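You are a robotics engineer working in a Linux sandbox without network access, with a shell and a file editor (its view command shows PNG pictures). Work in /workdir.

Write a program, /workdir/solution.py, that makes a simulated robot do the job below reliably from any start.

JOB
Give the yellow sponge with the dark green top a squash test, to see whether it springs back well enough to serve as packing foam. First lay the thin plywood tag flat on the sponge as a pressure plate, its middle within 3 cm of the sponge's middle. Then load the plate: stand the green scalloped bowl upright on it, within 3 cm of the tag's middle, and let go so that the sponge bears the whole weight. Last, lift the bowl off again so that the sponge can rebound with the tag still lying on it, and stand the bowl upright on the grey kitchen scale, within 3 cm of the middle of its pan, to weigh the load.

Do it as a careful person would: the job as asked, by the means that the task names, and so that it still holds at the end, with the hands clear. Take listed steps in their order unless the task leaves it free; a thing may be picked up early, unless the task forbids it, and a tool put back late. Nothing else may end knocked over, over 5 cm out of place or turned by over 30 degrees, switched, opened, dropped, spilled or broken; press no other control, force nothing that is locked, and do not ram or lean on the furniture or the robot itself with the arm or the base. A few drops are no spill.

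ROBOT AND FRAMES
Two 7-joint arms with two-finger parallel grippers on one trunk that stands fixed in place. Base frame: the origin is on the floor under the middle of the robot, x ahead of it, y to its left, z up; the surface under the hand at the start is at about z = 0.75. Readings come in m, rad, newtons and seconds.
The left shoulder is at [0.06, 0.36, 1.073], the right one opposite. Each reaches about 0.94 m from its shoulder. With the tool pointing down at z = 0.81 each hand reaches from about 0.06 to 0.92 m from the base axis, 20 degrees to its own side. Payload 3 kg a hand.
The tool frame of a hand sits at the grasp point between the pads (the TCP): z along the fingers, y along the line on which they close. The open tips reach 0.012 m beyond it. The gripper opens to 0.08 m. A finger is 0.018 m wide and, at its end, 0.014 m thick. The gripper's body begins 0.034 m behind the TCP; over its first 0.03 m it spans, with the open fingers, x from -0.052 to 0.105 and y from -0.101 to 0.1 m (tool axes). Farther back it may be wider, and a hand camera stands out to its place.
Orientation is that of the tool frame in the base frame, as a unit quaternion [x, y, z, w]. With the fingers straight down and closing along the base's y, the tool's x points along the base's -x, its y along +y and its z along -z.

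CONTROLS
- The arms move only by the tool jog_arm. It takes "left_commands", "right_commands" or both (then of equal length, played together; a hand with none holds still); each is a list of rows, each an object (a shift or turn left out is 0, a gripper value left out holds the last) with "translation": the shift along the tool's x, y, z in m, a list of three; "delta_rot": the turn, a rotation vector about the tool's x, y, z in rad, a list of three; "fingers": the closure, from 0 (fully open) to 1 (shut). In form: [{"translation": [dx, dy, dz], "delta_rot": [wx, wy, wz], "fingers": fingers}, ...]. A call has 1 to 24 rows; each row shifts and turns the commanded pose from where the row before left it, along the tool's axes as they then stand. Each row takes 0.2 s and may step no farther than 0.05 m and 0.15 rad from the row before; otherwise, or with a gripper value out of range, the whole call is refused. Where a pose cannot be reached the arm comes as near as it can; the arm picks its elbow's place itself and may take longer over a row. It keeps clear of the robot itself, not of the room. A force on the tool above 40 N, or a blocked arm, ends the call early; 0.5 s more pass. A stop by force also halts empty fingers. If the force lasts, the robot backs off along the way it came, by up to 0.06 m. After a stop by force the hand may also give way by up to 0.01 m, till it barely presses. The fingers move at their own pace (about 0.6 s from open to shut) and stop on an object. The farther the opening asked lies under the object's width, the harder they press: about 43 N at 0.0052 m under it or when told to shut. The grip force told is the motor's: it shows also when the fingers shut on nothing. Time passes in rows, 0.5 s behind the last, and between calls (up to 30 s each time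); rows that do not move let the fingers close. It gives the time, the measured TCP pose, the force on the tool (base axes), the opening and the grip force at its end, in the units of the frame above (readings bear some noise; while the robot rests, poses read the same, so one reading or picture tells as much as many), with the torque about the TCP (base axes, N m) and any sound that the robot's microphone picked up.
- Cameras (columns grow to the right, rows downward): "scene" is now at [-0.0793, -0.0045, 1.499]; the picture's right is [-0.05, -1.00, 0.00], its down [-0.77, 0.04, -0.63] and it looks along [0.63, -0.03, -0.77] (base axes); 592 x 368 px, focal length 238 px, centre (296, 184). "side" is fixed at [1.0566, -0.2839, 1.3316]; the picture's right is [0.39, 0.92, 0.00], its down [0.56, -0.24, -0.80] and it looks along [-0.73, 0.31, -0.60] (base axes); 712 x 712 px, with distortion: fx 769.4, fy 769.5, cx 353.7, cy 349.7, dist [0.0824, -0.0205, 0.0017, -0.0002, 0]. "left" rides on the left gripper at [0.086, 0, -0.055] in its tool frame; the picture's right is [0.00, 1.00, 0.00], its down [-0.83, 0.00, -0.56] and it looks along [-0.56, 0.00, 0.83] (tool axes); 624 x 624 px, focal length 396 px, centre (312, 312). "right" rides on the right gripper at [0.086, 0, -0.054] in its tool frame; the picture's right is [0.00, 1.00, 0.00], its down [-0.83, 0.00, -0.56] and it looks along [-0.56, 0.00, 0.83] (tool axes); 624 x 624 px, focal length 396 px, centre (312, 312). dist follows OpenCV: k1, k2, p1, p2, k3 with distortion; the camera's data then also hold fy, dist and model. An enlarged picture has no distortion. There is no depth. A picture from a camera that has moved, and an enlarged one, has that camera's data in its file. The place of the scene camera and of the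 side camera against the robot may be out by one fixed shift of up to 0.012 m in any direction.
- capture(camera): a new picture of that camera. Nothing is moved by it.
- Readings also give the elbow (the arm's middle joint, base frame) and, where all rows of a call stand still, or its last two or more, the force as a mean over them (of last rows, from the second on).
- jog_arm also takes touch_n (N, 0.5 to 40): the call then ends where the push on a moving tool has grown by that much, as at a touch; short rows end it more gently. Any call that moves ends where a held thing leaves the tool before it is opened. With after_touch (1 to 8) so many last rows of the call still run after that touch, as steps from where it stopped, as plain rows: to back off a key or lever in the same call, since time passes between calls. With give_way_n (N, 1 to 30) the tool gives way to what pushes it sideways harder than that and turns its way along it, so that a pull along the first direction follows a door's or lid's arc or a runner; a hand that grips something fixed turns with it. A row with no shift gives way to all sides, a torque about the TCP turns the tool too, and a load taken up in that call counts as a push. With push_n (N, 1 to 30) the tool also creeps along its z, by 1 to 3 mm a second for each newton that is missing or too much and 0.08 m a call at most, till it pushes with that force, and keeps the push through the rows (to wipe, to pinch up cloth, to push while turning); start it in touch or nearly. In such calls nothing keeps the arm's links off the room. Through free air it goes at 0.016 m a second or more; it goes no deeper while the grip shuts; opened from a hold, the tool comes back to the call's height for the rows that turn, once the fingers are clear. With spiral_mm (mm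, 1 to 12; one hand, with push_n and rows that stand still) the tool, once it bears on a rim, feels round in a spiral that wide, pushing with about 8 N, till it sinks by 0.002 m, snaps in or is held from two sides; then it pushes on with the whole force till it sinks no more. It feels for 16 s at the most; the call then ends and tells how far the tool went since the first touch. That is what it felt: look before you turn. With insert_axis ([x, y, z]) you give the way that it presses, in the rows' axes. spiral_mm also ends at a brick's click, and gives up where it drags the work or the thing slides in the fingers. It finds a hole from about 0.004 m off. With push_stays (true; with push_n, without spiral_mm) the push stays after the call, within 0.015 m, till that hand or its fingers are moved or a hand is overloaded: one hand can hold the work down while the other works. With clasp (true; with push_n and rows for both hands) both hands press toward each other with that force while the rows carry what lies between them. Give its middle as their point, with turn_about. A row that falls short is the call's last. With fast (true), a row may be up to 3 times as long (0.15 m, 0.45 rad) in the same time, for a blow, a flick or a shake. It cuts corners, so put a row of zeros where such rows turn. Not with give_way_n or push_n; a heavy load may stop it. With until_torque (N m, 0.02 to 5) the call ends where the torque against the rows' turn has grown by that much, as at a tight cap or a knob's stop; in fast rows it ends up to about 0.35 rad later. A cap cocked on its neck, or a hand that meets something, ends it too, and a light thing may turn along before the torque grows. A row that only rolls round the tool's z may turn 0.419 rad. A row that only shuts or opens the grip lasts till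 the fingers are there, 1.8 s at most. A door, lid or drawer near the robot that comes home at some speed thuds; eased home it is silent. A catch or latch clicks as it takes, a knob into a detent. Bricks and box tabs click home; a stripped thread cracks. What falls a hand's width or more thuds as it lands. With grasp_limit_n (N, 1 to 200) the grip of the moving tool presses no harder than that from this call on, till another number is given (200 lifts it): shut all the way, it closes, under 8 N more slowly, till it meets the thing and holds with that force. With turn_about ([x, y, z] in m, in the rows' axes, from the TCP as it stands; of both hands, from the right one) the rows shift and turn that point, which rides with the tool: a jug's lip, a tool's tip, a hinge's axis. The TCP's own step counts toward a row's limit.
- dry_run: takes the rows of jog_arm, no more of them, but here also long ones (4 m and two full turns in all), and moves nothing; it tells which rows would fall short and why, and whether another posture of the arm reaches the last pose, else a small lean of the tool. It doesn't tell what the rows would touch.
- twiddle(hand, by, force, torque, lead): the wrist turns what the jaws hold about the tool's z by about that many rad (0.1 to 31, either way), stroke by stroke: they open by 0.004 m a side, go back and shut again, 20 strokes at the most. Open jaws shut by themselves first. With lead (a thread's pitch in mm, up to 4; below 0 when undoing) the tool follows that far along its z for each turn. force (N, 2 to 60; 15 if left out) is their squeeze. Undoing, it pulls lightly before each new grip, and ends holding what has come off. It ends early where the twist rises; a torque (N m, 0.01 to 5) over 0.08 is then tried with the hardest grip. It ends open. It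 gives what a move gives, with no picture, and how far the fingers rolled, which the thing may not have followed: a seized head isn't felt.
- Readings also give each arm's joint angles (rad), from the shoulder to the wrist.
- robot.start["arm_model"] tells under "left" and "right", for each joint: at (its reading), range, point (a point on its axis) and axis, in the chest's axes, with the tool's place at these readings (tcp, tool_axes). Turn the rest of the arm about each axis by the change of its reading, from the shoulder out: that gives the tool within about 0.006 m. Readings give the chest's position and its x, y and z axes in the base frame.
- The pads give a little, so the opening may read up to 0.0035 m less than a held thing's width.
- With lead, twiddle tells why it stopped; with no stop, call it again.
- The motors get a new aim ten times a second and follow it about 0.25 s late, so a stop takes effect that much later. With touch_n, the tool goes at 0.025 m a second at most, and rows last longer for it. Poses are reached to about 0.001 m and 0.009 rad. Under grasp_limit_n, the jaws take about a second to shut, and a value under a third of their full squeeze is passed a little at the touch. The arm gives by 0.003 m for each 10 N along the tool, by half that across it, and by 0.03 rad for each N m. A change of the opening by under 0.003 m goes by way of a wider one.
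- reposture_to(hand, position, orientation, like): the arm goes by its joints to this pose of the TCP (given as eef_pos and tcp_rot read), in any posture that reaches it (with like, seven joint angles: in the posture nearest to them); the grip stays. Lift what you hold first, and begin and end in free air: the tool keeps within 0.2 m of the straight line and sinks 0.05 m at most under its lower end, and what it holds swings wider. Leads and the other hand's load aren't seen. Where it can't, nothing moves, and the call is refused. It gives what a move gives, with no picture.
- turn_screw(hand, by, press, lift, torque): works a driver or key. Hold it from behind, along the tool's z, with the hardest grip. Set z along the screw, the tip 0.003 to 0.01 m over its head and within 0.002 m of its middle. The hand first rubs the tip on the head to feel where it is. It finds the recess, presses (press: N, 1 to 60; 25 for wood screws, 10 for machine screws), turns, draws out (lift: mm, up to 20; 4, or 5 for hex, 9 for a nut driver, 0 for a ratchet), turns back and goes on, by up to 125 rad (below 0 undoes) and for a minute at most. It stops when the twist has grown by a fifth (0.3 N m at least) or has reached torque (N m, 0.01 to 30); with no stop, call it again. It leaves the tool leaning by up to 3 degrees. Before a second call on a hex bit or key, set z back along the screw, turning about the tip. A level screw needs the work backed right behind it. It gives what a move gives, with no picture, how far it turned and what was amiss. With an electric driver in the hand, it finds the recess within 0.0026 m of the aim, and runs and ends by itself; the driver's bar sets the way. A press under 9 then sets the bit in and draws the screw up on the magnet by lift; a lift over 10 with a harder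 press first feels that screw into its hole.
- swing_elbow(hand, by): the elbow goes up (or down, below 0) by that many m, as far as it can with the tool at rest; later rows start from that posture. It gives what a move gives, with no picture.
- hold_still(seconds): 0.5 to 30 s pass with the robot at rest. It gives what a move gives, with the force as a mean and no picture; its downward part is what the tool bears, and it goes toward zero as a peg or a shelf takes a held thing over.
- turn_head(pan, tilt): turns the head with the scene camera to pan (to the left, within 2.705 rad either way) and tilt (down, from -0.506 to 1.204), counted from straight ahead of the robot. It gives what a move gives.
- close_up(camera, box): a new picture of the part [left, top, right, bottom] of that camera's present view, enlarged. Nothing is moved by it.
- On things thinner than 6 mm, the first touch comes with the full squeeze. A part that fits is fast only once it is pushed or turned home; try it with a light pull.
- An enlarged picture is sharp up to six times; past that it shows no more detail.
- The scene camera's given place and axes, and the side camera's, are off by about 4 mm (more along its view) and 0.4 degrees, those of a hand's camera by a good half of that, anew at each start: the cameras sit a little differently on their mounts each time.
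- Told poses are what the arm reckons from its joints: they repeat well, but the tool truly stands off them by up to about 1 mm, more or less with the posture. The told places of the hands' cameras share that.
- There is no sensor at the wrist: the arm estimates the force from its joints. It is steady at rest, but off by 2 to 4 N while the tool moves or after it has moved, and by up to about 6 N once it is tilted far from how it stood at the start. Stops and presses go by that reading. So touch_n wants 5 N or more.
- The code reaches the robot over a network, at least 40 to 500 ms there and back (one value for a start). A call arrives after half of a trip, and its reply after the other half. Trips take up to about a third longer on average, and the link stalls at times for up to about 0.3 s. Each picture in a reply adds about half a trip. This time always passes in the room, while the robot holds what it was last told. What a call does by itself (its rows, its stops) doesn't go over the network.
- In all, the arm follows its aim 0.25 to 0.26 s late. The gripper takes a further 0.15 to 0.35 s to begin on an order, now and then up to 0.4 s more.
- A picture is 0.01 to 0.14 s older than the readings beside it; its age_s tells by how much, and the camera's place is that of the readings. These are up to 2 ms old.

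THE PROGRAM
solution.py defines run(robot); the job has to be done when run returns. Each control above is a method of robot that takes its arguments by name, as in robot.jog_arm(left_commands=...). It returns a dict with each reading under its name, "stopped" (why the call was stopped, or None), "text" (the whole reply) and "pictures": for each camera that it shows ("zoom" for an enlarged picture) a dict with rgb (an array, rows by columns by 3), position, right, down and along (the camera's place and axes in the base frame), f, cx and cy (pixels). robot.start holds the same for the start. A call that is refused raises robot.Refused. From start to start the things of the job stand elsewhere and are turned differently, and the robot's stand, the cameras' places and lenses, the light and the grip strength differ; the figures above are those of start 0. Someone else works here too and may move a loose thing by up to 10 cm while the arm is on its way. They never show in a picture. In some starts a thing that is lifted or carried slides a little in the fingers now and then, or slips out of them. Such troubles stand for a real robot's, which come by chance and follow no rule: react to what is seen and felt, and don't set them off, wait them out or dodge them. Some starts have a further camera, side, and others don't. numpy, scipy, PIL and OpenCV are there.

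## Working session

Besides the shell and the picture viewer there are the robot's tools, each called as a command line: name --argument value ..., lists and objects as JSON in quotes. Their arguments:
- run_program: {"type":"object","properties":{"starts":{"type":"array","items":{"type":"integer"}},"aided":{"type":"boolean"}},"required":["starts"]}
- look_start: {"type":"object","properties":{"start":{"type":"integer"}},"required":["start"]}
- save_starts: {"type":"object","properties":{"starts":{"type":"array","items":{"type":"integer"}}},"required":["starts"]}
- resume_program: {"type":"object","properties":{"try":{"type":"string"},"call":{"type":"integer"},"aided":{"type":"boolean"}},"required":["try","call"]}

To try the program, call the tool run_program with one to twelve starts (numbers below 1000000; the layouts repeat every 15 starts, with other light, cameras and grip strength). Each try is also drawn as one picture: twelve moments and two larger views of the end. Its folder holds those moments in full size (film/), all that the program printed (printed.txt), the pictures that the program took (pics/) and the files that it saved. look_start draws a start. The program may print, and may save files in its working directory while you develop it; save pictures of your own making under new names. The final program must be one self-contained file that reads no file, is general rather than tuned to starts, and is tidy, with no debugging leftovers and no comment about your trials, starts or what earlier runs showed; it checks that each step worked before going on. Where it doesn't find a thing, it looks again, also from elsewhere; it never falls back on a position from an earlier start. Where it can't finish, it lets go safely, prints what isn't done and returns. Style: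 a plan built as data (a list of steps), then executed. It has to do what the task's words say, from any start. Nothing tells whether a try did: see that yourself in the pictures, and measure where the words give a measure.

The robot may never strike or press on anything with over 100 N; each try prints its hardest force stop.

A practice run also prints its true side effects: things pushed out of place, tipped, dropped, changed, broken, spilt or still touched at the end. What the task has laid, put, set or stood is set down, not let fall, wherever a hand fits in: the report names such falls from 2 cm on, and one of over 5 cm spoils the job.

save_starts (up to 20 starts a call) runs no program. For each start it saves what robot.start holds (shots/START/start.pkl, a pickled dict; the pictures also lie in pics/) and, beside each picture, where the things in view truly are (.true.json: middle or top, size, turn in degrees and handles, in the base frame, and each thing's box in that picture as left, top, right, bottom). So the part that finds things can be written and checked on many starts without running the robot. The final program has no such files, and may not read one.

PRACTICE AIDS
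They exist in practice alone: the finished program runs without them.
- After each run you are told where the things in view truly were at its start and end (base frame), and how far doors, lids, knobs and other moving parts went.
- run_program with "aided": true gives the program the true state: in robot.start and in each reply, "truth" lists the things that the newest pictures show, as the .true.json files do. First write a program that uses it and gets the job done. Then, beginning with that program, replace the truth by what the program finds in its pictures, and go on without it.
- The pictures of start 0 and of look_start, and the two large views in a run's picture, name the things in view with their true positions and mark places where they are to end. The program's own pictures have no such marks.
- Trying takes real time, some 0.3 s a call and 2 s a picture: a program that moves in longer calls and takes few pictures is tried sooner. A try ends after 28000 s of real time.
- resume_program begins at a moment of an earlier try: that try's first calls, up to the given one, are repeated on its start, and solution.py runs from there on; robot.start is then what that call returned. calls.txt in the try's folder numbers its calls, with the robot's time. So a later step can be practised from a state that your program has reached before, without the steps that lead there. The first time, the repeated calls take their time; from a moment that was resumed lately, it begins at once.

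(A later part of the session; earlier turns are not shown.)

run_program --starts '[36,37,38,1039,2040,3041,4042,5043,6044,7045,8046,9047]' --aided false

```text
start 36: the program ran to its end; ended at 117 s after 83 calls; force stops 0; side effects: none; picture: runs/020_start36/film.png
truly, at the start (base frame, m): plywood gift tag middle [0.495, -0.009, 0.751], turned 90.0 degrees; sponge middle [0.359, -0.106, 0.766]; green scalloped bowl middle [0.606, 0.15, 0.775], turned -117.0 degrees; kitchen scale pan top [0.568, -0.2, 0.768], turned -90.0 degrees; glue remover spray trigger middle [0.294, -0.38, 0.93], turned to -0.0 degrees (shut 0.0, open 20.0); pink bead strand middle [0.523, 0.282, 0.759]; glue remover spray middle [0.32, -0.365, 0.862], turned 30.0 degrees; kitchen scale tare button middle [0.464, -0.255, 0.769], slid to -0.0 (shut 0.0, open 0.002); ash gem box middle [0.611, 0.36, 0.769], turned 91.0 degrees; rose pearl strand middle [0.764, 0.197, 0.759]; kitchen scale middle [0.55, -0.2, 0.759], turned -90.0 degrees; beaded wire bangle middle [0.38, 0.19, 0.753], turned 90.0 degrees; amber bead strand middle [0.784, 0.262, 0.76]; jewellery box lid middle [0.355, 0.36, 0.806], turned to -0.0 degrees (shut 0.0, open 100.0); toggles drawer middle [0.339, -0.499, 0.884], slid to 0.0 (shut 0.0, open 0.11); blue bead strand middle [0.531, 0.427, 0.76]
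truly, at the end (base frame, m): plywood gift tag middle [0.358, -0.105, 0.784], turned 136.0 degrees; sponge middle [0.359, -0.106, 0.766]; green scalloped bowl middle [0.568, -0.201, 0.793], turned -122.0 degrees; kitchen scale pan top [0.568, -0.2, 0.768], turned -90.0 degrees; glue remover spray trigger middle [0.294, -0.38, 0.93], turned to -0.0 degrees (shut 0.0, open 20.0); toggles drawer middle [0.339, -0.499, 0.884], slid to 0.0 (shut 0.0, open 0.11); steel hoops drawer middle [0.339, -0.606, 0.884], slid to 0.0 (shut 0.0, open 0.11); wood beads drawer middle [0.339, -0.499, 0.828], slid to 0.0 (shut 0.0, open 0.11); glue remover spray middle [0.32, -0.365, 0.862], turned 30.0 degrees; measuring jug middle [0.6, -0.44, 0.822], turned -70.0 degrees; jewellery box lid middle [0.355, 0.36, 0.806], turned to -0.0 degrees (shut 0.0, open 100.0); brass wire drawer middle [0.339, -0.606, 0.828], slid to 0.0 (shut 0.0, open 0.11); blue bead strand middle [0.531, 0.427, 0.76]; repairs drawer middle [0.339, -0.499, 0.772], slid to 0.0 (shut 0.0, open 0.11); star charms drawer middle [0.339, -0.714, 0.884], slid to 0.0 (shut 0.0, open 0.11); walnut jewellery box middle [0.355, 0.36, 0.775], turned 90.0 degrees
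truly, parts that move: glue remover spray trigger turns from 0 (shut) to 20 (open) degrees: -0 at the start, -0 to -0 on the way, -0 at the end; kitchen scale tare button slides from 0 (shut) to 2 (open) mm: -0 at the start, -0 to -0 on the way, -0 at the end; jewellery box lid turns from 0 (shut) to 100 (open) degrees: -0 at the start, -0 to -0 on the way, -0 at the end; toggles drawer slides from 0 (shut) to 110 (open) mm: 0 at the start, 0 to 0 on the way, 0 at the end; wood beads drawer slides from 0 (shut) to 110 (open) mm: 0 at the start, 0 to 0 on the way, 0 at the end; steel hoops drawer slides from 0 (shut) to 110 (open) mm: 0 at the start, 0 to 0 on the way, 0 at the end; brass wire drawer slides from 0 (shut) to 110 (open) mm: 0 at the start, 0 to 0 on the way, 0 at the end; repairs drawer slides from 0 (shut) to 110 (open) mm: 0 at the start, 0 to 0 on the way, 0 at the end
done: find the four things
setback: the tag has moved
done: lay the tag on the sponge
done: stand the bowl on the tag
done: let the sponge bear the bowl
done: stand the bowl on the scale
done: see that the tag still lies on the sponge
done: take the hands clear

start 37: the program ran to its end; ended at 88 s after 65 calls; force stops 0; side effects: none; picture: runs/020_start37/film.png
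truly, at the start (base frame, m): plywood gift tag middle [0.37, -0.05, 0.751], turned 90.0 degrees; sponge middle [0.57, 0.091, 0.766]; green scalloped bowl middle [0.665, 0.268, 0.775], turned -108.0 degrees; kitchen scale pan top [0.618, -0.1, 0.768], turned -90.0 degrees; kitchen scale tare button middle [0.514, -0.155, 0.769], slid to -0.0 (shut 0.0, open 0.002); kitchen scale middle [0.6, -0.1, 0.759], turned -90.0 degrees; glue remover spray trigger middle [0.343, -0.28, 0.93], turned to -0.0 degrees (shut 0.0, open 20.0); measuring jug middle [0.65, -0.34, 0.822], turned -70.0 degrees; glue remover spray middle [0.37, -0.265, 0.862], turned 30.0 degrees; green bead strand middle [0.746, -0.133, 0.758]; pink bead strand middle [0.573, 0.382, 0.759]; beaded wire bangle middle [0.43, 0.29, 0.753], turned 90.0 degrees; green bead strand middle [0.757, -0.149, 0.756]; jewellery box lid middle [0.405, 0.46, 0.806], turned to -0.0 degrees (shut 0.0, open 100.0); peach bead strand middle [0.756, -0.052, 0.759]; peach bead strand middle [0.758, -0.042, 0.757]
truly, at the end (base frame, m): plywood gift tag middle [0.566, 0.092, 0.784], turned 137.0 degrees; sponge middle [0.57, 0.091, 0.766]; green scalloped bowl middle [0.619, -0.104, 0.793], turned -121.0 degrees; kitchen scale pan top [0.618, -0.1, 0.768], turned -90.0 degrees; toggles drawer middle [0.389, -0.399, 0.884], slid to 0.0 (shut 0.0, open 0.11); steel hoops drawer middle [0.389, -0.506, 0.884], slid to 0.0 (shut 0.0, open 0.11); glue remover spray trigger middle [0.343, -0.28, 0.93], turned to -0.0 degrees (shut 0.0, open 20.0); star charms drawer middle [0.389, -0.614, 0.884], slid to 0.0 (shut 0.0, open 0.11); findings chest middle [0.385, -0.56, 0.837], turned 90.0 degrees; jewellery box lid middle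 [0.405, 0.46, 0.806], turned to -0.0 degrees (shut 0.0, open 100.0); glue remover spray middle [0.37, -0.265, 0.862], turned 30.0 degrees; waxed cord drawer middle [0.389, -0.614, 0.828], slid to 0.0 (shut 0.0, open 0.11); repairs drawer middle [0.389, -0.399, 0.772], slid to 0.0 (shut 0.0, open 0.11); walnut jewellery box middle [0.405, 0.46, 0.775], turned 90.0 degrees; measuring jug middle [0.65, -0.34, 0.822], turned -70.0 degrees; heart charms drawer middle [0.389, -0.721, 0.884], slid to 0.0 (shut 0.0, open 0.11)
truly, parts that move: kitchen scale tare button slides from 0 (shut) to 2 (open) mm: -0 at the start, -0 to -0 on the way, -0 at the end; glue remover spray trigger turns from 0 (shut) to 20 (open) degrees: -0 at the start, -0 to -0 on the way, -0 at the end; jewellery box lid turns from 0 (shut) to 100 (open) degrees: -0 at the start, -0 to -0 on the way, -0 at the end; star charms drawer slides from 0 (shut) to 110 (open) mm: 0 at the start, 0 to 0 on the way, 0 at the end; waxed cord drawer slides from 0 (shut) to 110 (open) mm: 0 at the start, 0 to 0 on the way, 0 at the end; repairs drawer slides from 0 (shut) to 110 (open) mm: 0 at the start, 0 to 0 on the way, 0 at the end; heart charms drawer slides from 0 (shut) to 110 (open) mm: 0 at the start, 0 to 0 on the way, 0 at the end; rings drawer slides from 0 (shut) to 110 (open) mm: 0 at the start, 0 to 0 on the way, 0 at the end
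done: find the four things
done: lay the tag on the sponge
done: stand the bowl on the tag
done: let the sponge bear the bowl
done: stand the bowl on the scale
done: see that the tag still lies on the sponge
done: take the hands clear

start 38: the program ran to its end; ended at 91 s after 65 calls; force stops 0; side effects: none; picture: runs/020_start38/film.png
truly, at the start (base frame, m): plywood gift tag middle [0.502, -0.053, 0.751], turned 90.0 degrees; sponge middle [0.298, -0.229, 0.766]; green scalloped bowl middle [0.574, 0.123, 0.775], turned -121.0 degrees; kitchen scale pan top [0.568, -0.2, 0.768], turned -90.0 degrees; glue remover spray trigger middle [0.293, -0.38, 0.93], turned to -0.0 degrees (shut 0.0, open 20.0); glue remover spray middle [0.32, -0.365, 0.862], turned 30.0 degrees; toggles drawer middle [0.339, -0.499, 0.884], slid to 0.0 (shut 0.0, open 0.11); kitchen scale tare button middle [0.464, -0.255, 0.769], slid to -0.0 (shut 0.0, open 0.002); pink bead strand middle [0.523, 0.282, 0.759]; wood beads drawer middle [0.339, -0.499, 0.828], slid to 0.0 (shut 0.0, open 0.11); beaded wire bangle middle [0.38, 0.19, 0.753], turned 90.0 degrees; measuring jug middle [0.6, -0.44, 0.822], turned -70.0 degrees; kitchen scale middle [0.55, -0.2, 0.759], turned -90.0 degrees; gold heart bead middle [0.705, -0.039, 0.756], turned -100.0 degrees; steel hoops drawer middle [0.339, -0.606, 0.884], slid to 0.0 (shut 0.0, open 0.11); repairs drawer middle [0.339, -0.499, 0.772], slid to 0.0 (shut 0.0, open 0.11)
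truly, at the end (base frame, m): plywood gift tag middle [0.299, -0.231, 0.784], turned 85.0 degrees; sponge middle [0.298, -0.229, 0.766]; green scalloped bowl middle [0.571, -0.2, 0.793], turned 171.0 degrees; kitchen scale pan top [0.568, -0.2, 0.768], turned -90.0 degrees; glue remover spray trigger middle [0.293, -0.38, 0.93], turned to -0.0 degrees (shut 0.0, open 20.0); toggles drawer middle [0.339, -0.499, 0.884], slid to 0.0 (shut 0.0, open 0.11); steel hoops drawer middle [0.339, -0.606, 0.884], slid to 0.0 (shut 0.0, open 0.11); wood beads drawer middle [0.339, -0.499, 0.828], slid to 0.0 (shut 0.0, open 0.11); glue remover spray middle [0.32, -0.365, 0.862], turned 30.0 degrees; measuring jug middle [0.6, -0.44, 0.822], turned -70.0 degrees; jewellery box lid middle [0.355, 0.36, 0.806], turned to -0.0 degrees (shut 0.0, open 100.0); brass wire drawer middle [0.339, -0.606, 0.828], slid to 0.0 (shut 0.0, open 0.11); blue bead strand middle [0.531, 0.427, 0.76]; repairs drawer middle [0.339, -0.499, 0.772], slid to 0.0 (shut 0.0, open 0.11); walnut jewellery box middle [0.355, 0.36, 0.775], turned 90.0 degrees; ink pad middle [0.475, 0.545, 0.758], turned 90.0 degrees
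truly, parts that move: glue remover spray trigger turns from 0 (shut) to 20 (open) degrees: -0 at the start, -0 to -0 on the way, -0 at the end; toggles drawer slides from 0 (shut) to 110 (open) mm: 0 at the start, 0 to 0 on the way, 0 at the end; kitchen scale tare button slides from 0 (shut) to 2 (open) mm: -0 at the start, -0 to -0 on the way, -0 at the end; wood beads drawer slides from 0 (shut) to 110 (open) mm: 0 at the start, 0 to 0 on the way, 0 at the end; steel hoops drawer slides from 0 (shut) to 110 (open) mm: 0 at the start, 0 to 0 on the way, 0 at the end; repairs drawer slides from 0 (shut) to 110 (open) mm: 0 at the start, 0 to 0 on the way, 0 at the end; jewellery box lid turns from 0 (shut) to 100 (open) degrees: -0 at the start, -0 to -0 on the way, -0 at the end; brass wire drawer slides from 0 (shut) to 110 (open) mm: 0 at the start, 0 to 0 on the way, 0 at the end
done: find the four things
done: lay the tag on the sponge
done: stand the bowl on the tag
done: let the sponge bear the bowl
done: stand the bowl on the scale
done: see that the tag still lies on the sponge
done: take the hands clear

start 1039: the program ran to its end; ended at 88 s after 75 calls; force stops 0; side effects: none; picture: runs/020_start1039/film.png
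truly, at the start (base frame, m): plywood gift tag middle [0.468, -0.002, 0.751], turned 90.0 degrees; sponge middle [0.333, -0.056, 0.766]; green scalloped bowl middle [0.601, 0.213, 0.775], turned 102.0 degrees; kitchen scale pan top [0.568, -0.15, 0.768], turned -90.0 degrees; kitchen scale tare button middle [0.464, -0.205, 0.769], slid to -0.0 (shut 0.0, open 0.002); kitchen scale middle [0.55, -0.15, 0.759], turned -90.0 degrees; glue remover spray trigger middle [0.294, -0.33, 0.93], turned to -0.0 degrees (shut 0.0, open 20.0); measuring jug middle [0.6, -0.39, 0.822], turned -70.0 degrees; pink bead strand middle [0.523, 0.332, 0.759]; glue remover spray middle [0.32, -0.315, 0.862], turned 30.0 degrees; green bead strand middle [0.696, -0.182, 0.758]; green bead strand middle [0.707, -0.199, 0.756]; ash gem box middle [0.611, 0.41, 0.769], turned 91.0 degrees; jewellery box lid middle [0.355, 0.41, 0.806], turned to -0.0 degrees (shut 0.0, open 100.0); beaded wire bangle middle [0.38, 0.24, 0.753], turned 90.0 degrees; peach bead strand middle [0.706, -0.102, 0.759]
truly, at the end (base frame, m): plywood gift tag middle [0.335, -0.055, 0.784], turned 116.0 degrees; sponge middle [0.333, -0.056, 0.766]; green scalloped bowl middle [0.57, -0.149, 0.793], turned 105.0 degrees; kitchen scale pan top [0.568, -0.15, 0.768], turned -90.0 degrees; toggles drawer middle [0.339, -0.449, 0.884], slid to 0.0 (shut 0.0, open 0.11); glue remover spray trigger middle [0.294, -0.33, 0.93], turned to -0.0 degrees (shut 0.0, open 20.0); steel hoops drawer middle [0.339, -0.556, 0.884], slid to 0.0 (shut 0.0, open 0.11); jewellery box lid middle [0.355, 0.41, 0.806], turned to -0.0 degrees (shut 0.0, open 100.0); brass wire drawer middle [0.339, -0.556, 0.828], slid to 0.0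 (shut 0.0, open 0.11); measuring jug middle [0.6, -0.39, 0.822], turned -70.0 degrees; glue remover spray middle [0.32, -0.315, 0.862], turned 30.0 degrees; star charms drawer middle [0.339, -0.664, 0.884], slid to 0.0 (shut 0.0, open 0.11); findings chest middle [0.335, -0.61, 0.837], turned 90.0 degrees; repairs drawer middle [0.339, -0.449, 0.772], slid to 0.0 (shut 0.0, open 0.11); blue bead strand middle [0.531, 0.477, 0.76]; walnut jewellery box middle [0.355, 0.41, 0.775], turned 90.0 degrees
truly, parts that move: kitchen scale tare button slides from 0 (shut) to 2 (open) mm: -0 at the start, -0 to -0 on the way, -0 at the end; glue remover spray trigger turns from 0 (shut) to 20 (open) degrees: -0 at the start, -0 to -0 on the way, -0 at the end; jewellery box lid turns from 0 (shut) to 100 (open) degrees: -0 at the start, -0 to -0 on the way, -0 at the end; repairs drawer slides from 0 (shut) to 110 (open) mm: 0 at the start, 0 to 0 on the way, 0 at the end; toggles drawer slides from 0 (shut) to 110 (open) mm: 0 at the start, 0 to 0 on the way, 0 at the end; steel hoops drawer slides from 0 (shut) to 110 (open) mm: 0 at the start, 0 to 0 on the way, 0 at the end; brass wire drawer slides from 0 (shut) to 110 (open) mm: 0 at the start, 0 to 0 on the way, 0 at the end; star charms drawer slides from 0 (shut) to 110 (open) mm: 0 at the start, 0 to 0 on the way, 0 at the end
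done: find the four things
setback: the tag has moved
done: lay the tag on the sponge
done: stand the bowl on the tag
done: let the sponge bear the bowl
done: stand the bowl on the scale
done: see that the tag still lies on the sponge
done: take the hands clear

start 2040: the program ran to its end; ended at 83 s after 65 calls; force stops 0; side effects: none; picture: runs/020_start2040/film.png
truly, at the start (base frame, m): plywood gift tag middle [0.337, 0.135, 0.751], turned 90.0 degrees; sponge middle [0.413, -0.09, 0.766]; green scalloped bowl middle [0.571, 0.037, 0.775], turned 13.0 degrees; kitchen scale pan top [0.618, -0.15, 0.768], turned -90.0 degrees; measuring jug middle [0.65, -0.39, 0.822], turned -70.0 degrees; beaded wire bangle middle [0.43, 0.24, 0.753], turned 90.0 degrees; glue remover spray trigger middle [0.344, -0.33, 0.93], turned to -0.0 degrees (shut 0.0, open 20.0); pink bead strand middle [0.573, 0.332, 0.759]; jewellery box lid middle [0.405, 0.41, 0.806], turned to -0.0 degrees (shut 0.0, open 100.0); glue remover spray middle [0.37, -0.315, 0.862], turned 30.0 degrees; walnut jewellery box middle [0.405, 0.41, 0.775], turned 90.0 degrees; kitchen scale tare button middle [0.514, -0.205, 0.769], slid to -0.0 (shut 0.0, open 0.002); ash gem box middle [0.661, 0.41, 0.769], turned 91.0 degrees; kitchen scale middle [0.6, -0.15, 0.759], turned -90.0 degrees; blue bead strand middle [0.581, 0.477, 0.76]; repairs drawer middle [0.389, -0.449, 0.772], slid to 0.0 (shut 0.0, open 0.11)
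truly, at the end (base frame, m): plywood gift tag middle [0.417, -0.09, 0.784], turned 59.0 degrees; sponge middle [0.413, -0.09, 0.766]; green scalloped bowl middle [0.62, -0.151, 0.793], turned 15.0 degrees; kitchen scale pan top [0.618, -0.15, 0.768], turned -90.0 degrees; toggles drawer middle [0.389, -0.449, 0.884], slid to 0.0 (shut 0.0, open 0.11); glue remover spray trigger middle [0.344, -0.33, 0.93], turned to -0.0 degrees (shut 0.0, open 20.0); steel hoops drawer middle [0.389, -0.556, 0.884], slid to 0.0 (shut 0.0, open 0.11); jewellery box lid middle [0.405, 0.41, 0.806], turned to -0.0 degrees (shut 0.0, open 100.0); glue remover spray middle [0.37, -0.315, 0.862], turned 30.0 degrees; star charms drawer middle [0.389, -0.664, 0.884], slid to 0.0 (shut 0.0, open 0.11); findings chest middle [0.385, -0.61, 0.837], turned 90.0 degrees; repairs drawer middle [0.389, -0.449, 0.772], slid to 0.0 (shut 0.0, open 0.11); measuring jug middle [0.65, -0.39, 0.822], turned -70.0 degrees; walnut jewellery box middle [0.405, 0.41, 0.775], turned 90.0 degrees; tags drawer middle [0.389, -0.556, 0.772], slid to 0.0 (shut 0.0, open 0.11); blue bead strand middle [0.581, 0.477, 0.76]
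truly, parts that move: glue remover spray trigger turns from 0 (shut) to 20 (open) degrees: -0 at the start, -0 to -0 on the way, -0 at the end; jewellery box lid turns from 0 (shut) to 100 (open) degrees: -0 at the start, -0 to -0 on the way, -0 at the end; kitchen scale tare button slides from 0 (shut) to 2 (open) mm: -0 at the start, -0 to -0 on the way, -0 at the end; repairs drawer slides from 0 (shut) to 110 (open) mm: 0 at the start, 0 to 0 on the way, 0 at the end; cleaner lid turns from 0 (shut) to 102 (open) degrees: -0 at the start, -0 to -0 on the way, -0 at the end; tags drawer slides from 0 (shut) to 110 (open) mm: 0 at the start, 0 to 0 on the way, 0 at the end; wood beads drawer slides from 0 (shut) to 110 (open) mm: 0 at the start, 0 to 0 on the way, 0 at the end; toggles drawer slides from 0 (shut) to 110 (open) mm: 0 at the start, 0 to 0 on the way, 0 at the end
done: find the four things
done: lay the tag on the sponge
done: stand the bowl on the tag
done: let the sponge bear the bowl
done: stand the bowl on the scale
done: see that the tag still lies on the sponge
done: take the hands clear

start 3041: the program ran to its end; ended at 105 s after 67 calls; force stops 0; side effects: none; picture: runs/020_start3041/film.png
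truly, at the start (base frame, m): plywood gift tag middle [0.336, 0.13, 0.751], turned 90.0 degrees; sponge middle [0.381, -0.14, 0.766]; green scalloped bowl middle [0.573, 0.135, 0.775], turned -78.0 degrees; kitchen scale pan top [0.618, -0.15, 0.768], turned -90.0 degrees; pink bead strand middle [0.573, 0.332, 0.759]; beaded wire bangle middle [0.43, 0.24, 0.753], turned 90.0 degrees; jewellery box lid middle [0.405, 0.41, 0.806], turned to -0.0 degrees (shut 0.0, open 100.0); walnut jewellery box middle [0.405, 0.41, 0.775], turned 90.0 degrees; measuring jug middle [0.65, -0.39, 0.822], turned -70.0 degrees; ash gem box middle [0.661, 0.41, 0.769], turned 91.0 degrees; glue remover spray trigger middle [0.344, -0.33, 0.93], turned to -0.0 degrees (shut 0.0, open 20.0); blue bead strand middle [0.581, 0.477, 0.76]; kitchen scale tare button middle [0.514, -0.205, 0.769], slid to -0.0 (shut 0.0, open 0.002); kitchen scale middle [0.6, -0.15, 0.759], turned -90.0 degrees; glue remover spray middle [0.37, -0.315, 0.862], turned 30.0 degrees; green bead strand middle [0.746, -0.182, 0.758]
truly, at the end (base frame, m): plywood gift tag middle [0.382, -0.14, 0.784], turned 12.0 degrees; sponge middle [0.381, -0.14, 0.766]; green scalloped bowl middle [0.62, -0.15, 0.793], turned -123.0 degrees; kitchen scale pan top [0.618, -0.15, 0.768], turned -90.0 degrees; glue remover spray trigger middle [0.344, -0.33, 0.93], turned to -0.0 degrees (shut 0.0, open 20.0); toggles drawer middle [0.389, -0.449, 0.884], slid to 0.0 (shut 0.0, open 0.11); steel hoops drawer middle [0.389, -0.556, 0.884], slid to 0.0 (shut 0.0, open 0.11); wood beads drawer middle [0.389, -0.449, 0.828], slid to 0.0 (shut 0.0, open 0.11); jewellery box lid middle [0.405, 0.41, 0.806], turned to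 -0.0 degrees (shut 0.0, open 100.0); glue remover spray middle [0.37, -0.315, 0.862], turned 30.0 degrees; star charms drawer middle [0.389, -0.664, 0.884], slid to 0.0 (shut 0.0, open 0.11); findings chest middle [0.385, -0.61, 0.837], turned 90.0 degrees; repairs drawer middle [0.389, -0.449, 0.772], slid to 0.0 (shut 0.0, open 0.11); walnut jewellery box middle [0.405, 0.41, 0.775], turned 90.0 degrees; measuring jug middle [0.65, -0.39, 0.822], turned -70.0 degrees; tags drawer middle [0.389, -0.556, 0.772], slid to 0.0 (shut 0.0, open 0.11)
truly, parts that move: jewellery box lid turns from 0 (shut) to 100 (open) degrees: -0 at the start, -0 to -0 on the way, -0 at the end; glue remover spray trigger turns from 0 (shut) to 20 (open) degrees: -0 at the start, -0 to -0 on the way, -0 at the end; kitchen scale tare button slides from 0 (shut) to 2 (open) mm: -0 at the start, -0 to -0 on the way, -0 at the end; wood beads drawer slides from 0 (shut) to 110 (open) mm: 0 at the start, 0 to 0 on the way, 0 at the end; repairs drawer slides from 0 (shut) to 110 (open) mm: 0 at the start, 0 to 0 on the way, 0 at the end; tags drawer slides from 0 (shut) to 110 (open) mm: 0 at the start, 0 to 0 on the way, 0 at the end; brass wire drawer slides from 0 (shut) to 110 (open) mm: 0 at the start, 0 to 0 on the way, 0 at the end; toggles drawer slides from 0 (shut) to 110 (open) mm: 0 at the start, 0 to 0 on the way, 0 at the end
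done: find the four things
done: lay the tag on the sponge
done: stand the bowl on the tag
done: let the sponge bear the bowl
done: stand the bowl on the scale
done: see that the tag still lies on the sponge
done: take the hands clear

start 4042: the program ran to its end; ended at 97 s after 72 calls; force stops 0; side effects: none; picture: runs/020_start4042/film.png
truly, at the start (base frame, m): plywood gift tag middle [0.37, -0.05, 0.751], turned 90.0 degrees; sponge middle [0.57, 0.091, 0.766]; green scalloped bowl middle [0.665, 0.268, 0.775], turned -108.0 degrees; kitchen scale pan top [0.618, -0.1, 0.768], turned -90.0 degrees; glue remover spray trigger middle [0.344, -0.28, 0.93], turned to -0.0 degrees (shut 0.0, open 20.0); glue remover spray middle [0.37, -0.265, 0.862], turned 30.0 degrees; kitchen scale tare button middle [0.514, -0.155, 0.769], slid to -0.0 (shut 0.0, open 0.002); kitchen scale middle [0.6, -0.1, 0.759], turned -90.0 degrees; measuring jug middle [0.65, -0.34, 0.822], turned -70.0 degrees; pink bead strand middle [0.573, 0.382, 0.759]; beaded wire bangle middle [0.43, 0.29, 0.753], turned 90.0 degrees; jewellery box lid middle [0.405, 0.46, 0.806], turned to -0.0 degrees (shut 0.0, open 100.0); green bead strand middle [0.757, -0.149, 0.756]; ash gem box middle [0.661, 0.46, 0.769], turned 91.0 degrees; peach bead strand middle [0.756, -0.052, 0.759]; peach bead strand middle [0.758, -0.041, 0.757]
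truly, at the end (base frame, m): plywood gift tag middle [0.57, 0.093, 0.784], turned 139.0 degrees; sponge middle [0.57, 0.091, 0.766]; green scalloped bowl middle [0.618, -0.096, 0.793], turned -77.0 degrees; kitchen scale pan top [0.618, -0.1, 0.768], turned -90.0 degrees; toggles drawer middle [0.389, -0.399, 0.884], slid to 0.0 (shut 0.0, open 0.11); steel hoops drawer middle [0.389, -0.506, 0.884], slid to 0.0 (shut 0.0, open 0.11); glue remover spray trigger middle [0.344, -0.28, 0.93], turned to -0.0 degrees (shut 0.0, open 20.0); star charms drawer middle [0.389, -0.614, 0.884], slid to 0.0 (shut 0.0, open 0.11); findings chest middle [0.385, -0.56, 0.837], turned 90.0 degrees; jewellery box lid middle [0.405, 0.46, 0.806], turned to -0.0 degrees (shut 0.0, open 100.0); glue remover spray middle [0.37, -0.265, 0.862], turned 30.0 degrees; walnut jewellery box middle [0.405, 0.46, 0.775], turned 90.0 degrees; measuring jug middle [0.65, -0.34, 0.822], turned -70.0 degrees; pink bead strand middle [0.573, 0.382, 0.759]; blue bead strand middle [0.581, 0.527, 0.76]; beaded wire bangle middle [0.6, -0.5, 0.753], turned 90.0 degrees
truly, parts that move: glue remover spray trigger turns from 0 (shut) to 20 (open) degrees: -0 at the start, -0 to -0 on the way, -0 at the end; kitchen scale tare button slides from 0 (shut) to 2 (open) mm: -0 at the start, -0 to -0 on the way, -0 at the end; jewellery box lid turns from 0 (shut) to 100 (open) degrees: -0 at the start, -0 to -0 on the way, -0 at the end; repairs drawer slides from 0 (shut) to 110 (open) mm: 0 at the start, 0 to 0 on the way, 0 at the end; toggles drawer slides from 0 (shut) to 110 (open) mm: 0 at the start, 0 to 0 on the way, 0 at the end; steel hoops drawer slides from 0 (shut) to 110 (open) mm: 0 at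 the start, 0 to 0 on the way, 0 at the end; star charms drawer slides from 0 (shut) to 110 (open) mm: 0 at the start, 0 to 0 on the way, 0 at the end
done: find the four things
done: lay the tag on the sponge
setback: the bowl has moved
done: stand the bowl on the tag
done: let the sponge bear the bowl
done: stand the bowl on the scale
done: see that the tag still lies on the sponge
done: take the hands clear

start 5043: the program ran to its end; ended at 93 s after 72 calls; force stops 0; side effects: none; picture: runs/020_start5043/film.png
truly, at the start (base frame, m): plywood gift tag middle [0.406, 0.053, 0.751], turned 90.0 degrees; sponge middle [0.345, -0.185, 0.766]; green scalloped bowl middle [0.584, 0.102, 0.775], turned -45.0 degrees; kitchen scale pan top [0.618, -0.15, 0.768], turned -90.0 degrees; glue remover spray trigger middle [0.344, -0.33, 0.93], turned to -0.0 degrees (shut 0.0, open 20.0); measuring jug middle [0.65, -0.39, 0.822], turned -70.0 degrees; toggles drawer middle [0.389, -0.449, 0.884], slid to 0.0 (shut 0.0, open 0.11); glue remover spray middle [0.37, -0.315, 0.862], turned 30.0 degrees; wood beads drawer middle [0.389, -0.449, 0.828], slid to 0.0 (shut 0.0, open 0.11); beaded wire bangle middle [0.43, 0.24, 0.753], turned 90.0 degrees; pink bead strand middle [0.573, 0.332, 0.759]; kitchen scale tare button middle [0.514, -0.205, 0.769], slid to -0.0 (shut 0.0, open 0.002); gold heart bead middle [0.77, 0.011, 0.756], turned -110.0 degrees; gold heart bead middle [0.767, -0.006, 0.756], turned -80.0 degrees; gold heart bead middle [0.773, 0.001, 0.756], turned -90.0 degrees; gold heart bead middle [0.774, -0.006, 0.756], turned -120.0 degrees
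truly, at the end (base frame, m): plywood gift tag middle [0.347, -0.186, 0.784], turned 78.0 degrees; sponge middle [0.345, -0.185, 0.766]; green scalloped bowl middle [0.626, -0.145, 0.793], turned -58.0 degrees; kitchen scale pan top [0.618, -0.15, 0.768], turned -90.0 degrees; toggles drawer middle [0.389, -0.449, 0.884], slid to 0.0 (shut 0.0, open 0.11); glue remover spray trigger middle [0.344, -0.33, 0.93], turned to -0.0 degrees (shut 0.0, open 20.0); steel hoops drawer middle [0.389, -0.556, 0.884], slid to 0.0 (shut 0.0, open 0.11); wood beads drawer middle [0.389, -0.449, 0.828], slid to 0.0 (shut 0.0, open 0.11); jewellery box lid middle [0.405, 0.41, 0.806], turned to -0.0 degrees (shut 0.0, open 100.0); brass wire drawer middle [0.389, -0.556, 0.828], slid to 0.0 (shut 0.0, open 0.11); glue remover spray middle [0.37, -0.315, 0.862], turned 30.0 degrees; star charms drawer middle [0.389, -0.664, 0.884], slid to 0.0 (shut 0.0, open 0.11); findings chest middle [0.385, -0.61, 0.837], turned 90.0 degrees; repairs drawer middle [0.389, -0.449, 0.772], slid to 0.0 (shut 0.0, open 0.11); walnut jewellery box middle [0.405, 0.41, 0.775], turned 90.0 degrees; measuring jug middle [0.65, -0.39, 0.822], turned -70.0 degrees
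truly, parts that move: glue remover spray trigger turns from 0 (shut) to 20 (open) degrees: -0 at the start, -0 to -0 on the way, -0 at the end; toggles drawer slides from 0 (shut) to 110 (open) mm: 0 at the start, 0 to 0 on the way, 0 at the end; wood beads drawer slides from 0 (shut) to 110 (open) mm: 0 at the start, 0 to 0 on the way, 0 at the end; kitchen scale tare button slides from 0 (shut) to 2 (open) mm: -0 at the start, -0 to -0 on the way, -0 at the end; repairs drawer slides from 0 (shut) to 110 (open) mm: 0 at the start, 0 to 0 on the way, 0 at the end; brass wire drawer slides from 0 (shut) to 110 (open) mm: 0 at the start, 0 to 0 on the way, 0 at the end; jewellery box lid turns from 0 (shut) to 100 (open) degrees: -0 at the start, -0 to -0 on the way, -0 at the end; tags drawer slides from 0 (shut) to 110 (open) mm: 0 at the start, 0 to 0 on the way, 0 at the end
done: find the four things
done: lay the tag on the sponge
setback: the bowl has moved
done: stand the bowl on the tag
done: let the sponge bear the bowl
done: stand the bowl on the scale
done: see that the tag still lies on the sponge
done: take the hands clear

start 6044: the program ran to its end; ended at 114 s after 77 calls; force stops 0; side effects: none; picture: runs/020_start6044/film.png
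truly, at the start (base frame, m): plywood gift tag middle [0.33, 0.236, 0.751], turned 90.0 degrees; sponge middle [0.358, -0.113, 0.766]; green scalloped bowl middle [0.585, 0.178, 0.775], turned 62.0 degrees; kitchen scale pan top [0.618, -0.15, 0.768], turned -90.0 degrees; kitchen scale tare button middle [0.514, -0.205, 0.769], slid to -0.0 (shut 0.0, open 0.002); kitchen scale middle [0.6, -0.15, 0.759], turned -90.0 degrees; beaded wire bangle middle [0.43, 0.24, 0.753], turned 90.0 degrees; glue remover spray trigger middle [0.344, -0.33, 0.93], turned to -0.0 degrees (shut 0.0, open 20.0); pink bead strand middle [0.573, 0.332, 0.759]; glue remover spray middle [0.37, -0.315, 0.862], turned 30.0 degrees; jewellery box lid middle [0.405, 0.41, 0.806], turned to -0.0 degrees (shut 0.0, open 100.0); measuring jug middle [0.65, -0.39, 0.822], turned -70.0 degrees; walnut jewellery box middle [0.405, 0.41, 0.775], turned 90.0 degrees; green bead strand middle [0.746, -0.182, 0.758]; green bead strand middle [0.757, -0.199, 0.756]; peach bead strand middle [0.756, -0.102, 0.759]
truly, at the end (base frame, m): plywood gift tag middle [0.356, -0.114, 0.784], turned 130.0 degrees; sponge middle [0.358, -0.113, 0.766]; green scalloped bowl middle [0.616, -0.147, 0.793], turned 44.0 degrees; kitchen scale pan top [0.618, -0.15, 0.768], turned -90.0 degrees; toggles drawer middle [0.389, -0.449, 0.884], slid to 0.0 (shut 0.0, open 0.11); glue remover spray trigger middle [0.344, -0.33, 0.93], turned to -0.0 degrees (shut 0.0, open 20.0); steel hoops drawer middle [0.389, -0.556, 0.884], slid to 0.0 (shut 0.0, open 0.11); wood beads drawer middle [0.389, -0.449, 0.828], slid to 0.0 (shut 0.0, open 0.11); brass wire drawer middle [0.389, -0.556, 0.828], slid to 0.0 (shut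 0.0, open 0.11); glue remover spray middle [0.37, -0.315, 0.862], turned 30.0 degrees; jewellery box lid middle [0.405, 0.41, 0.806], turned to -0.0 degrees (shut 0.0, open 100.0); star charms drawer middle [0.389, -0.664, 0.884], slid to 0.0 (shut 0.0, open 0.11); findings chest middle [0.385, -0.61, 0.837], turned 90.0 degrees; repairs drawer middle [0.389, -0.449, 0.772], slid to 0.0 (shut 0.0, open 0.11); measuring jug middle [0.65, -0.39, 0.822], turned -70.0 degrees; walnut jewellery box middle [0.405, 0.41, 0.775], turned 90.0 degrees
truly, parts that move: kitchen scale tare button slides from 0 (shut) to 2 (open) mm: -0 at the start, -0 to -0 on the way, -0 at the end; glue remover spray trigger turns from 0 (shut) to 20 (open) degrees: -0 at the start, -0 to -0 on the way, -0 at the end; jewellery box lid turns from 0 (shut) to 100 (open) degrees: -0 at the start, -0 to -0 on the way, -0 at the end; toggles drawer slides from 0 (shut) to 110 (open) mm: 0 at the start, 0 to 0 on the way, 0 at the end; steel hoops drawer slides from 0 (shut) to 110 (open) mm: 0 at the start, 0 to 0 on the way, 0 at the end; wood beads drawer slides from 0 (shut) to 110 (open) mm: 0 at the start, 0 to 0 on the way, 0 at the end; brass wire drawer slides from 0 (shut) to 110 (open) mm: 0 at the start, 0 to 0 on the way, 0 at the end; star charms drawer slides from 0 (shut) to 110 (open) mm: 0 at the start, 0 to 0 on the way, 0 at the end
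done: find the four things
done: lay the tag on the sponge
done: stand the bowl on the tag
done: let the sponge bear the bowl
done: stand the bowl on the scale
done: see that the tag still lies on the sponge
done: take the hands clear

start 7045: the program ran to its end; ended at 106 s after 65 calls; force stops 0; side effects: none; picture: runs/020_start7045/film.png
truly, at the start (base frame, m): plywood gift tag middle [0.488, 0.076, 0.751], turned 90.0 degrees; sponge middle [0.466, -0.088, 0.766]; green scalloped bowl middle [0.665, 0.195, 0.775], turned 119.0 degrees; kitchen scale pan top [0.668, -0.1, 0.768], turned -90.0 degrees; glue remover spray trigger middle [0.393, -0.28, 0.93], turned to -0.0 degrees (shut 0.0, open 20.0); glue remover spray middle [0.42, -0.265, 0.862], turned 30.0 degrees; kitchen scale tare button middle [0.564, -0.155, 0.769], slid to -0.0 (shut 0.0, open 0.002); pink bead strand middle [0.623, 0.382, 0.759]; kitchen scale middle [0.65, -0.1, 0.759], turned -90.0 degrees; wood beads drawer middle [0.439, -0.399, 0.828], slid to 0.0 (shut 0.0, open 0.11); measuring jug middle [0.7, -0.34, 0.822], turned -70.0 degrees; beaded wire bangle middle [0.48, 0.29, 0.753], turned 90.0 degrees; jewellery box lid middle [0.455, 0.46, 0.806], turned to -0.0 degrees (shut 0.0, open 100.0); ash gem box middle [0.711, 0.46, 0.769], turned 91.0 degrees; repairs drawer middle [0.439, -0.399, 0.772], slid to 0.0 (shut 0.0, open 0.11); walnut jewellery box middle [0.455, 0.46, 0.775], turned 90.0 degrees
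truly, at the end (base frame, m): plywood gift tag middle [0.468, -0.091, 0.784], turned 21.0 degrees; sponge middle [0.466, -0.088, 0.766]; green scalloped bowl middle [0.67, -0.096, 0.793], turned 132.0 degrees; kitchen scale pan top [0.668, -0.1, 0.768], turned -90.0 degrees; glue remover spray trigger middle [0.393, -0.28, 0.93], turned to -0.0 degrees (shut 0.0, open 20.0); wood beads drawer middle [0.439, -0.399, 0.828], slid to 0.0 (shut 0.0, open 0.11); findings chest middle [0.435, -0.56, 0.837], turned 90.0 degrees; jewellery box lid middle [0.455, 0.46, 0.806], turned to -0.0 degrees (shut 0.0, open 100.0); glue remover spray middle [0.42, -0.265, 0.862], turned 30.0 degrees; repairs drawer middle [0.439, -0.399, 0.772], slid to 0.0 (shut 0.0, open 0.11); walnut jewellery box middle [0.455, 0.46, 0.775], turned 90.0 degrees; measuring jug middle [0.7, -0.34, 0.822], turned -70.0 degrees; beaded wire bangle middle [0.48, 0.29, 0.753], turned 90.0 degrees; pink bead strand middle [0.623, 0.382, 0.759]; blue bead strand middle [0.631, 0.527, 0.76]; beaded wire bangle middle [0.65, -0.5, 0.753], turned 90.0 degrees
truly, parts that move: glue remover spray trigger turns from 0 (shut) to 20 (open) degrees: -0 at the start, -0 to -0 on the way, -0 at the end; kitchen scale tare button slides from 0 (shut) to 2 (open) mm: -0 at the start, -0 to -0 on the way, -0 at the end; wood beads drawer slides from 0 (shut) to 110 (open) mm: 0 at the start, 0 to 0 on the way, 0 at the end; jewellery box lid turns from 0 (shut) to 100 (open) degrees: -0 at the start, -0 to -0 on the way, -0 at the end; repairs drawer slides from 0 (shut) to 110 (open) mm: 0 at the start, 0 to 0 on the way, 0 at the end; brass wire drawer slides from 0 (shut) to 110 (open) mm: 0 at the start, 0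 to 0 on the way, 0 at the end; tags drawer slides from 0 (shut) to 110 (open) mm: 0 at the start, 0 to 0 on the way, 0 at the end
done: find the four things
done: lay the tag on the sponge
done: stand the bowl on the tag
done: let the sponge bear the bowl
done: stand the bowl on the scale
done: see that the tag still lies on the sponge
done: take the hands clear

start 8046: the program ran to its end; ended at 127 s after 101 calls; force stops 0; side effects: none; picture: runs/020_start8046/film.png
truly, at the start (base frame, m): plywood gift tag middle [0.495, -0.009, 0.751], turned 90.0 degrees; sponge middle [0.359, -0.106, 0.766]; green scalloped bowl middle [0.606, 0.15, 0.775], turned -117.0 degrees; kitchen scale pan top [0.568, -0.2, 0.768], turned -90.0 degrees; measuring jug middle [0.6, -0.44, 0.822], turned -70.0 degrees; kitchen scale middle [0.55, -0.2, 0.759], turned -90.0 degrees; kitchen scale tare button middle [0.464, -0.255, 0.769], slid to -0.0 (shut 0.0, open 0.002); green bead strand middle [0.696, -0.233, 0.758]; green bead strand middle [0.707, -0.249, 0.756]; glue remover spray trigger middle [0.293, -0.38, 0.93], turned to -0.0 degrees (shut 0.0, open 20.0); pink bead strand middle [0.523, 0.282, 0.759]; ash gem box middle [0.611, 0.36, 0.769], turned 91.0 degrees; glue remover spray middle [0.32, -0.365, 0.862], turned 30.0 degrees; peach bead strand middle [0.706, -0.152, 0.759]; white silk thread middle [0.769, 0.202, 0.76]; rose pearl strand middle [0.764, 0.196, 0.759]
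truly, at the end (base frame, m): plywood gift tag middle [0.363, -0.107, 0.784], turned 137.0 degrees; sponge middle [0.359, -0.106, 0.766]; green scalloped bowl middle [0.569, -0.2, 0.793], turned -117.0 degrees; kitchen scale pan top [0.568, -0.2, 0.768], turned -90.0 degrees; glue remover spray trigger middle [0.293, -0.38, 0.93], turned to -0.0 degrees (shut 0.0, open 20.0); toggles drawer middle [0.339, -0.499, 0.884], slid to 0.0 (shut 0.0, open 0.11); steel hoops drawer middle [0.339, -0.606, 0.884], slid to 0.0 (shut 0.0, open 0.11); wood beads drawer middle [0.339, -0.499, 0.828], slid to 0.0 (shut 0.0, open 0.11); glue remover spray middle [0.32, -0.365, 0.862], turned 30.0 degrees; measuring jug middle [0.6, -0.44, 0.822], turned -70.0 degrees; jewellery box lid middle [0.355, 0.36, 0.806], turned to -0.0 degrees (shut 0.0, open 100.0); blue bead strand middle [0.531, 0.427, 0.76]; walnut jewellery box middle [0.355, 0.36, 0.775], turned 90.0 degrees; findings chest middle [0.335, -0.66, 0.837], turned 90.0 degrees; ink pad middle [0.475, 0.545, 0.758], turned 90.0 degrees; rubber stamp middle [0.59, 0.545, 0.784], turned 95.0 degrees
truly, parts that move: kitchen scale tare button slides from 0 (shut) to 2 (open) mm: -0 at the start, -0 to -0 on the way, -0 at the end; glue remover spray trigger turns from 0 (shut) to 20 (open) degrees: -0 at the start, -0 to -0 on the way, -0 at the end; jewellery box lid turns from 0 (shut) to 100 (open) degrees: -0 at the start, -0 to -0 on the way, -0 at the end; repairs drawer slides from 0 (shut) to 110 (open) mm: 0 at the start, 0 to 0 on the way, 0 at the end; wood beads drawer slides from 0 (shut) to 110 (open) mm: 0 at the start, 0 to 0 on the way, 0 at the end; brass wire drawer slides from 0 (shut) to 110 (open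) mm: 0 at the start, 0 to 0 on the way, 0 at the end; toggles drawer slides from 0 (shut) to 110 (open) mm: 0 at the start, 0 to 0 on the way, 0 at the end; steel hoops drawer slides from 0 (shut) to 110 (open) mm: 0 at the start, 0 to 0 on the way, 0 at the end
done: find the four things
setback: the tag wasn't where it had been
setback: the tag slipped out of the fingers
setback: the fingers didn't get hold of the tag
done: lay the tag on the sponge
done: stand the bowl on the tag
done: let the sponge bear the bowl
done: stand the bowl on the scale
done: see that the tag still lies on the sponge
done: take the hands clear

start 9047: the program ran to its end; ended at 119 s after 81 calls; force stops 0; side effects: none; picture: runs/020_start9047/film.png
truly, at the start (base frame, m): plywood gift tag middle [0.525, 0.049, 0.751], turned 90.0 degrees; sponge middle [0.376, 0.085, 0.766]; green scalloped bowl middle [0.623, 0.219, 0.775], turned 18.0 degrees; kitchen scale pan top [0.618, -0.1, 0.768], turned -90.0 degrees; kitchen scale tare button middle [0.514, -0.155, 0.769], slid to -0.0 (shut 0.0, open 0.002); kitchen scale middle [0.6, -0.1, 0.759], turned -90.0 degrees; glue remover spray trigger middle [0.344, -0.28, 0.93], turned to -0.0 degrees (shut 0.0, open 20.0); jewellery box lid middle [0.405, 0.46, 0.806], turned to -0.0 degrees (shut 0.0, open 100.0); glue remover spray middle [0.37, -0.265, 0.862], turned 30.0 degrees; pink bead strand middle [0.573, 0.382, 0.759]; measuring jug middle [0.65, -0.34, 0.822], turned -70.0 degrees; beaded wire bangle middle [0.43, 0.29, 0.753], turned 90.0 degrees; walnut jewellery box middle [0.405, 0.46, 0.775], turned 90.0 degrees; green bead strand middle [0.746, -0.132, 0.758]; green bead strand middle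 [0.757, -0.149, 0.756]; peach bead strand middle [0.756, -0.052, 0.759]
truly, at the end (base frame, m): plywood gift tag middle [0.377, 0.087, 0.784], turned 91.0 degrees; sponge middle [0.376, 0.085, 0.766]; green scalloped bowl middle [0.619, -0.1, 0.793], turned 21.0 degrees; kitchen scale pan top [0.618, -0.1, 0.768], turned -90.0 degrees; toggles drawer middle [0.389, -0.399, 0.884], slid to 0.0 (shut 0.0, open 0.11); steel hoops drawer middle [0.389, -0.506, 0.884], slid to 0.0 (shut 0.0, open 0.11); glue remover spray trigger middle [0.344, -0.28, 0.93], turned to -0.0 degrees (shut 0.0, open 20.0); star charms drawer middle [0.389, -0.614, 0.884], slid to 0.0 (shut 0.0, open 0.11); wood beads drawer middle [0.389, -0.399, 0.828], slid to 0.0 (shut 0.0, open 0.11); findings chest middle [0.385, -0.56, 0.837], turned 90.0 degrees; jewellery box lid middle [0.405, 0.46, 0.806], turned to -0.0 degrees (shut 0.0, open 100.0); glue remover spray middle [0.37, -0.265, 0.862], turned 30.0 degrees; repairs drawer middle [0.389, -0.399, 0.772], slid to 0.0 (shut 0.0, open 0.11); walnut jewellery box middle [0.405, 0.46, 0.775], turned 90.0 degrees; measuring jug middle [0.65, -0.34, 0.822], turned -70.0 degrees; pink bead strand middle [0.573, 0.382, 0.759]
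truly, parts that move: kitchen scale tare button slides from 0 (shut) to 2 (open) mm: -0 at the start, -0 to -0 on the way, -0 at the end; glue remover spray trigger turns from 0 (shut) to 20 (open) degrees: -0 at the start, -0 to -0 on the way, -0 at the end; jewellery box lid turns from 0 (shut) to 100 (open) degrees: -0 at the start, -0 to -0 on the way, -0 at the end; toggles drawer slides from 0 (shut) to 110 (open) mm: 0 at the start, 0 to 0 on the way, 0 at the end; wood beads drawer slides from 0 (shut) to 110 (open) mm: 0 at the start, 0 to 0 on the way, 0 at the end; repairs drawer slides from 0 (shut) to 110 (open) mm: 0 at the start, 0 to 0 on the way, 0 at the end; steel hoops drawer slides from 0 (shut) to 110 (open) mm: 0 at the start, 0 to 0 on the way, 0 at the end; star charms drawer slides from 0 (shut) to 110 (open) mm: 0 at the start, 0 to 0 on the way, 0 at the end
done: find the four things
setback: the fingers didn't get hold of the tag
done: lay the tag on the sponge
done: stand the bowl on the tag
done: let the sponge bear the bowl
done: stand the bowl on the scale
done: see that the tag still lies on the sponge
done: take the hands clear
```

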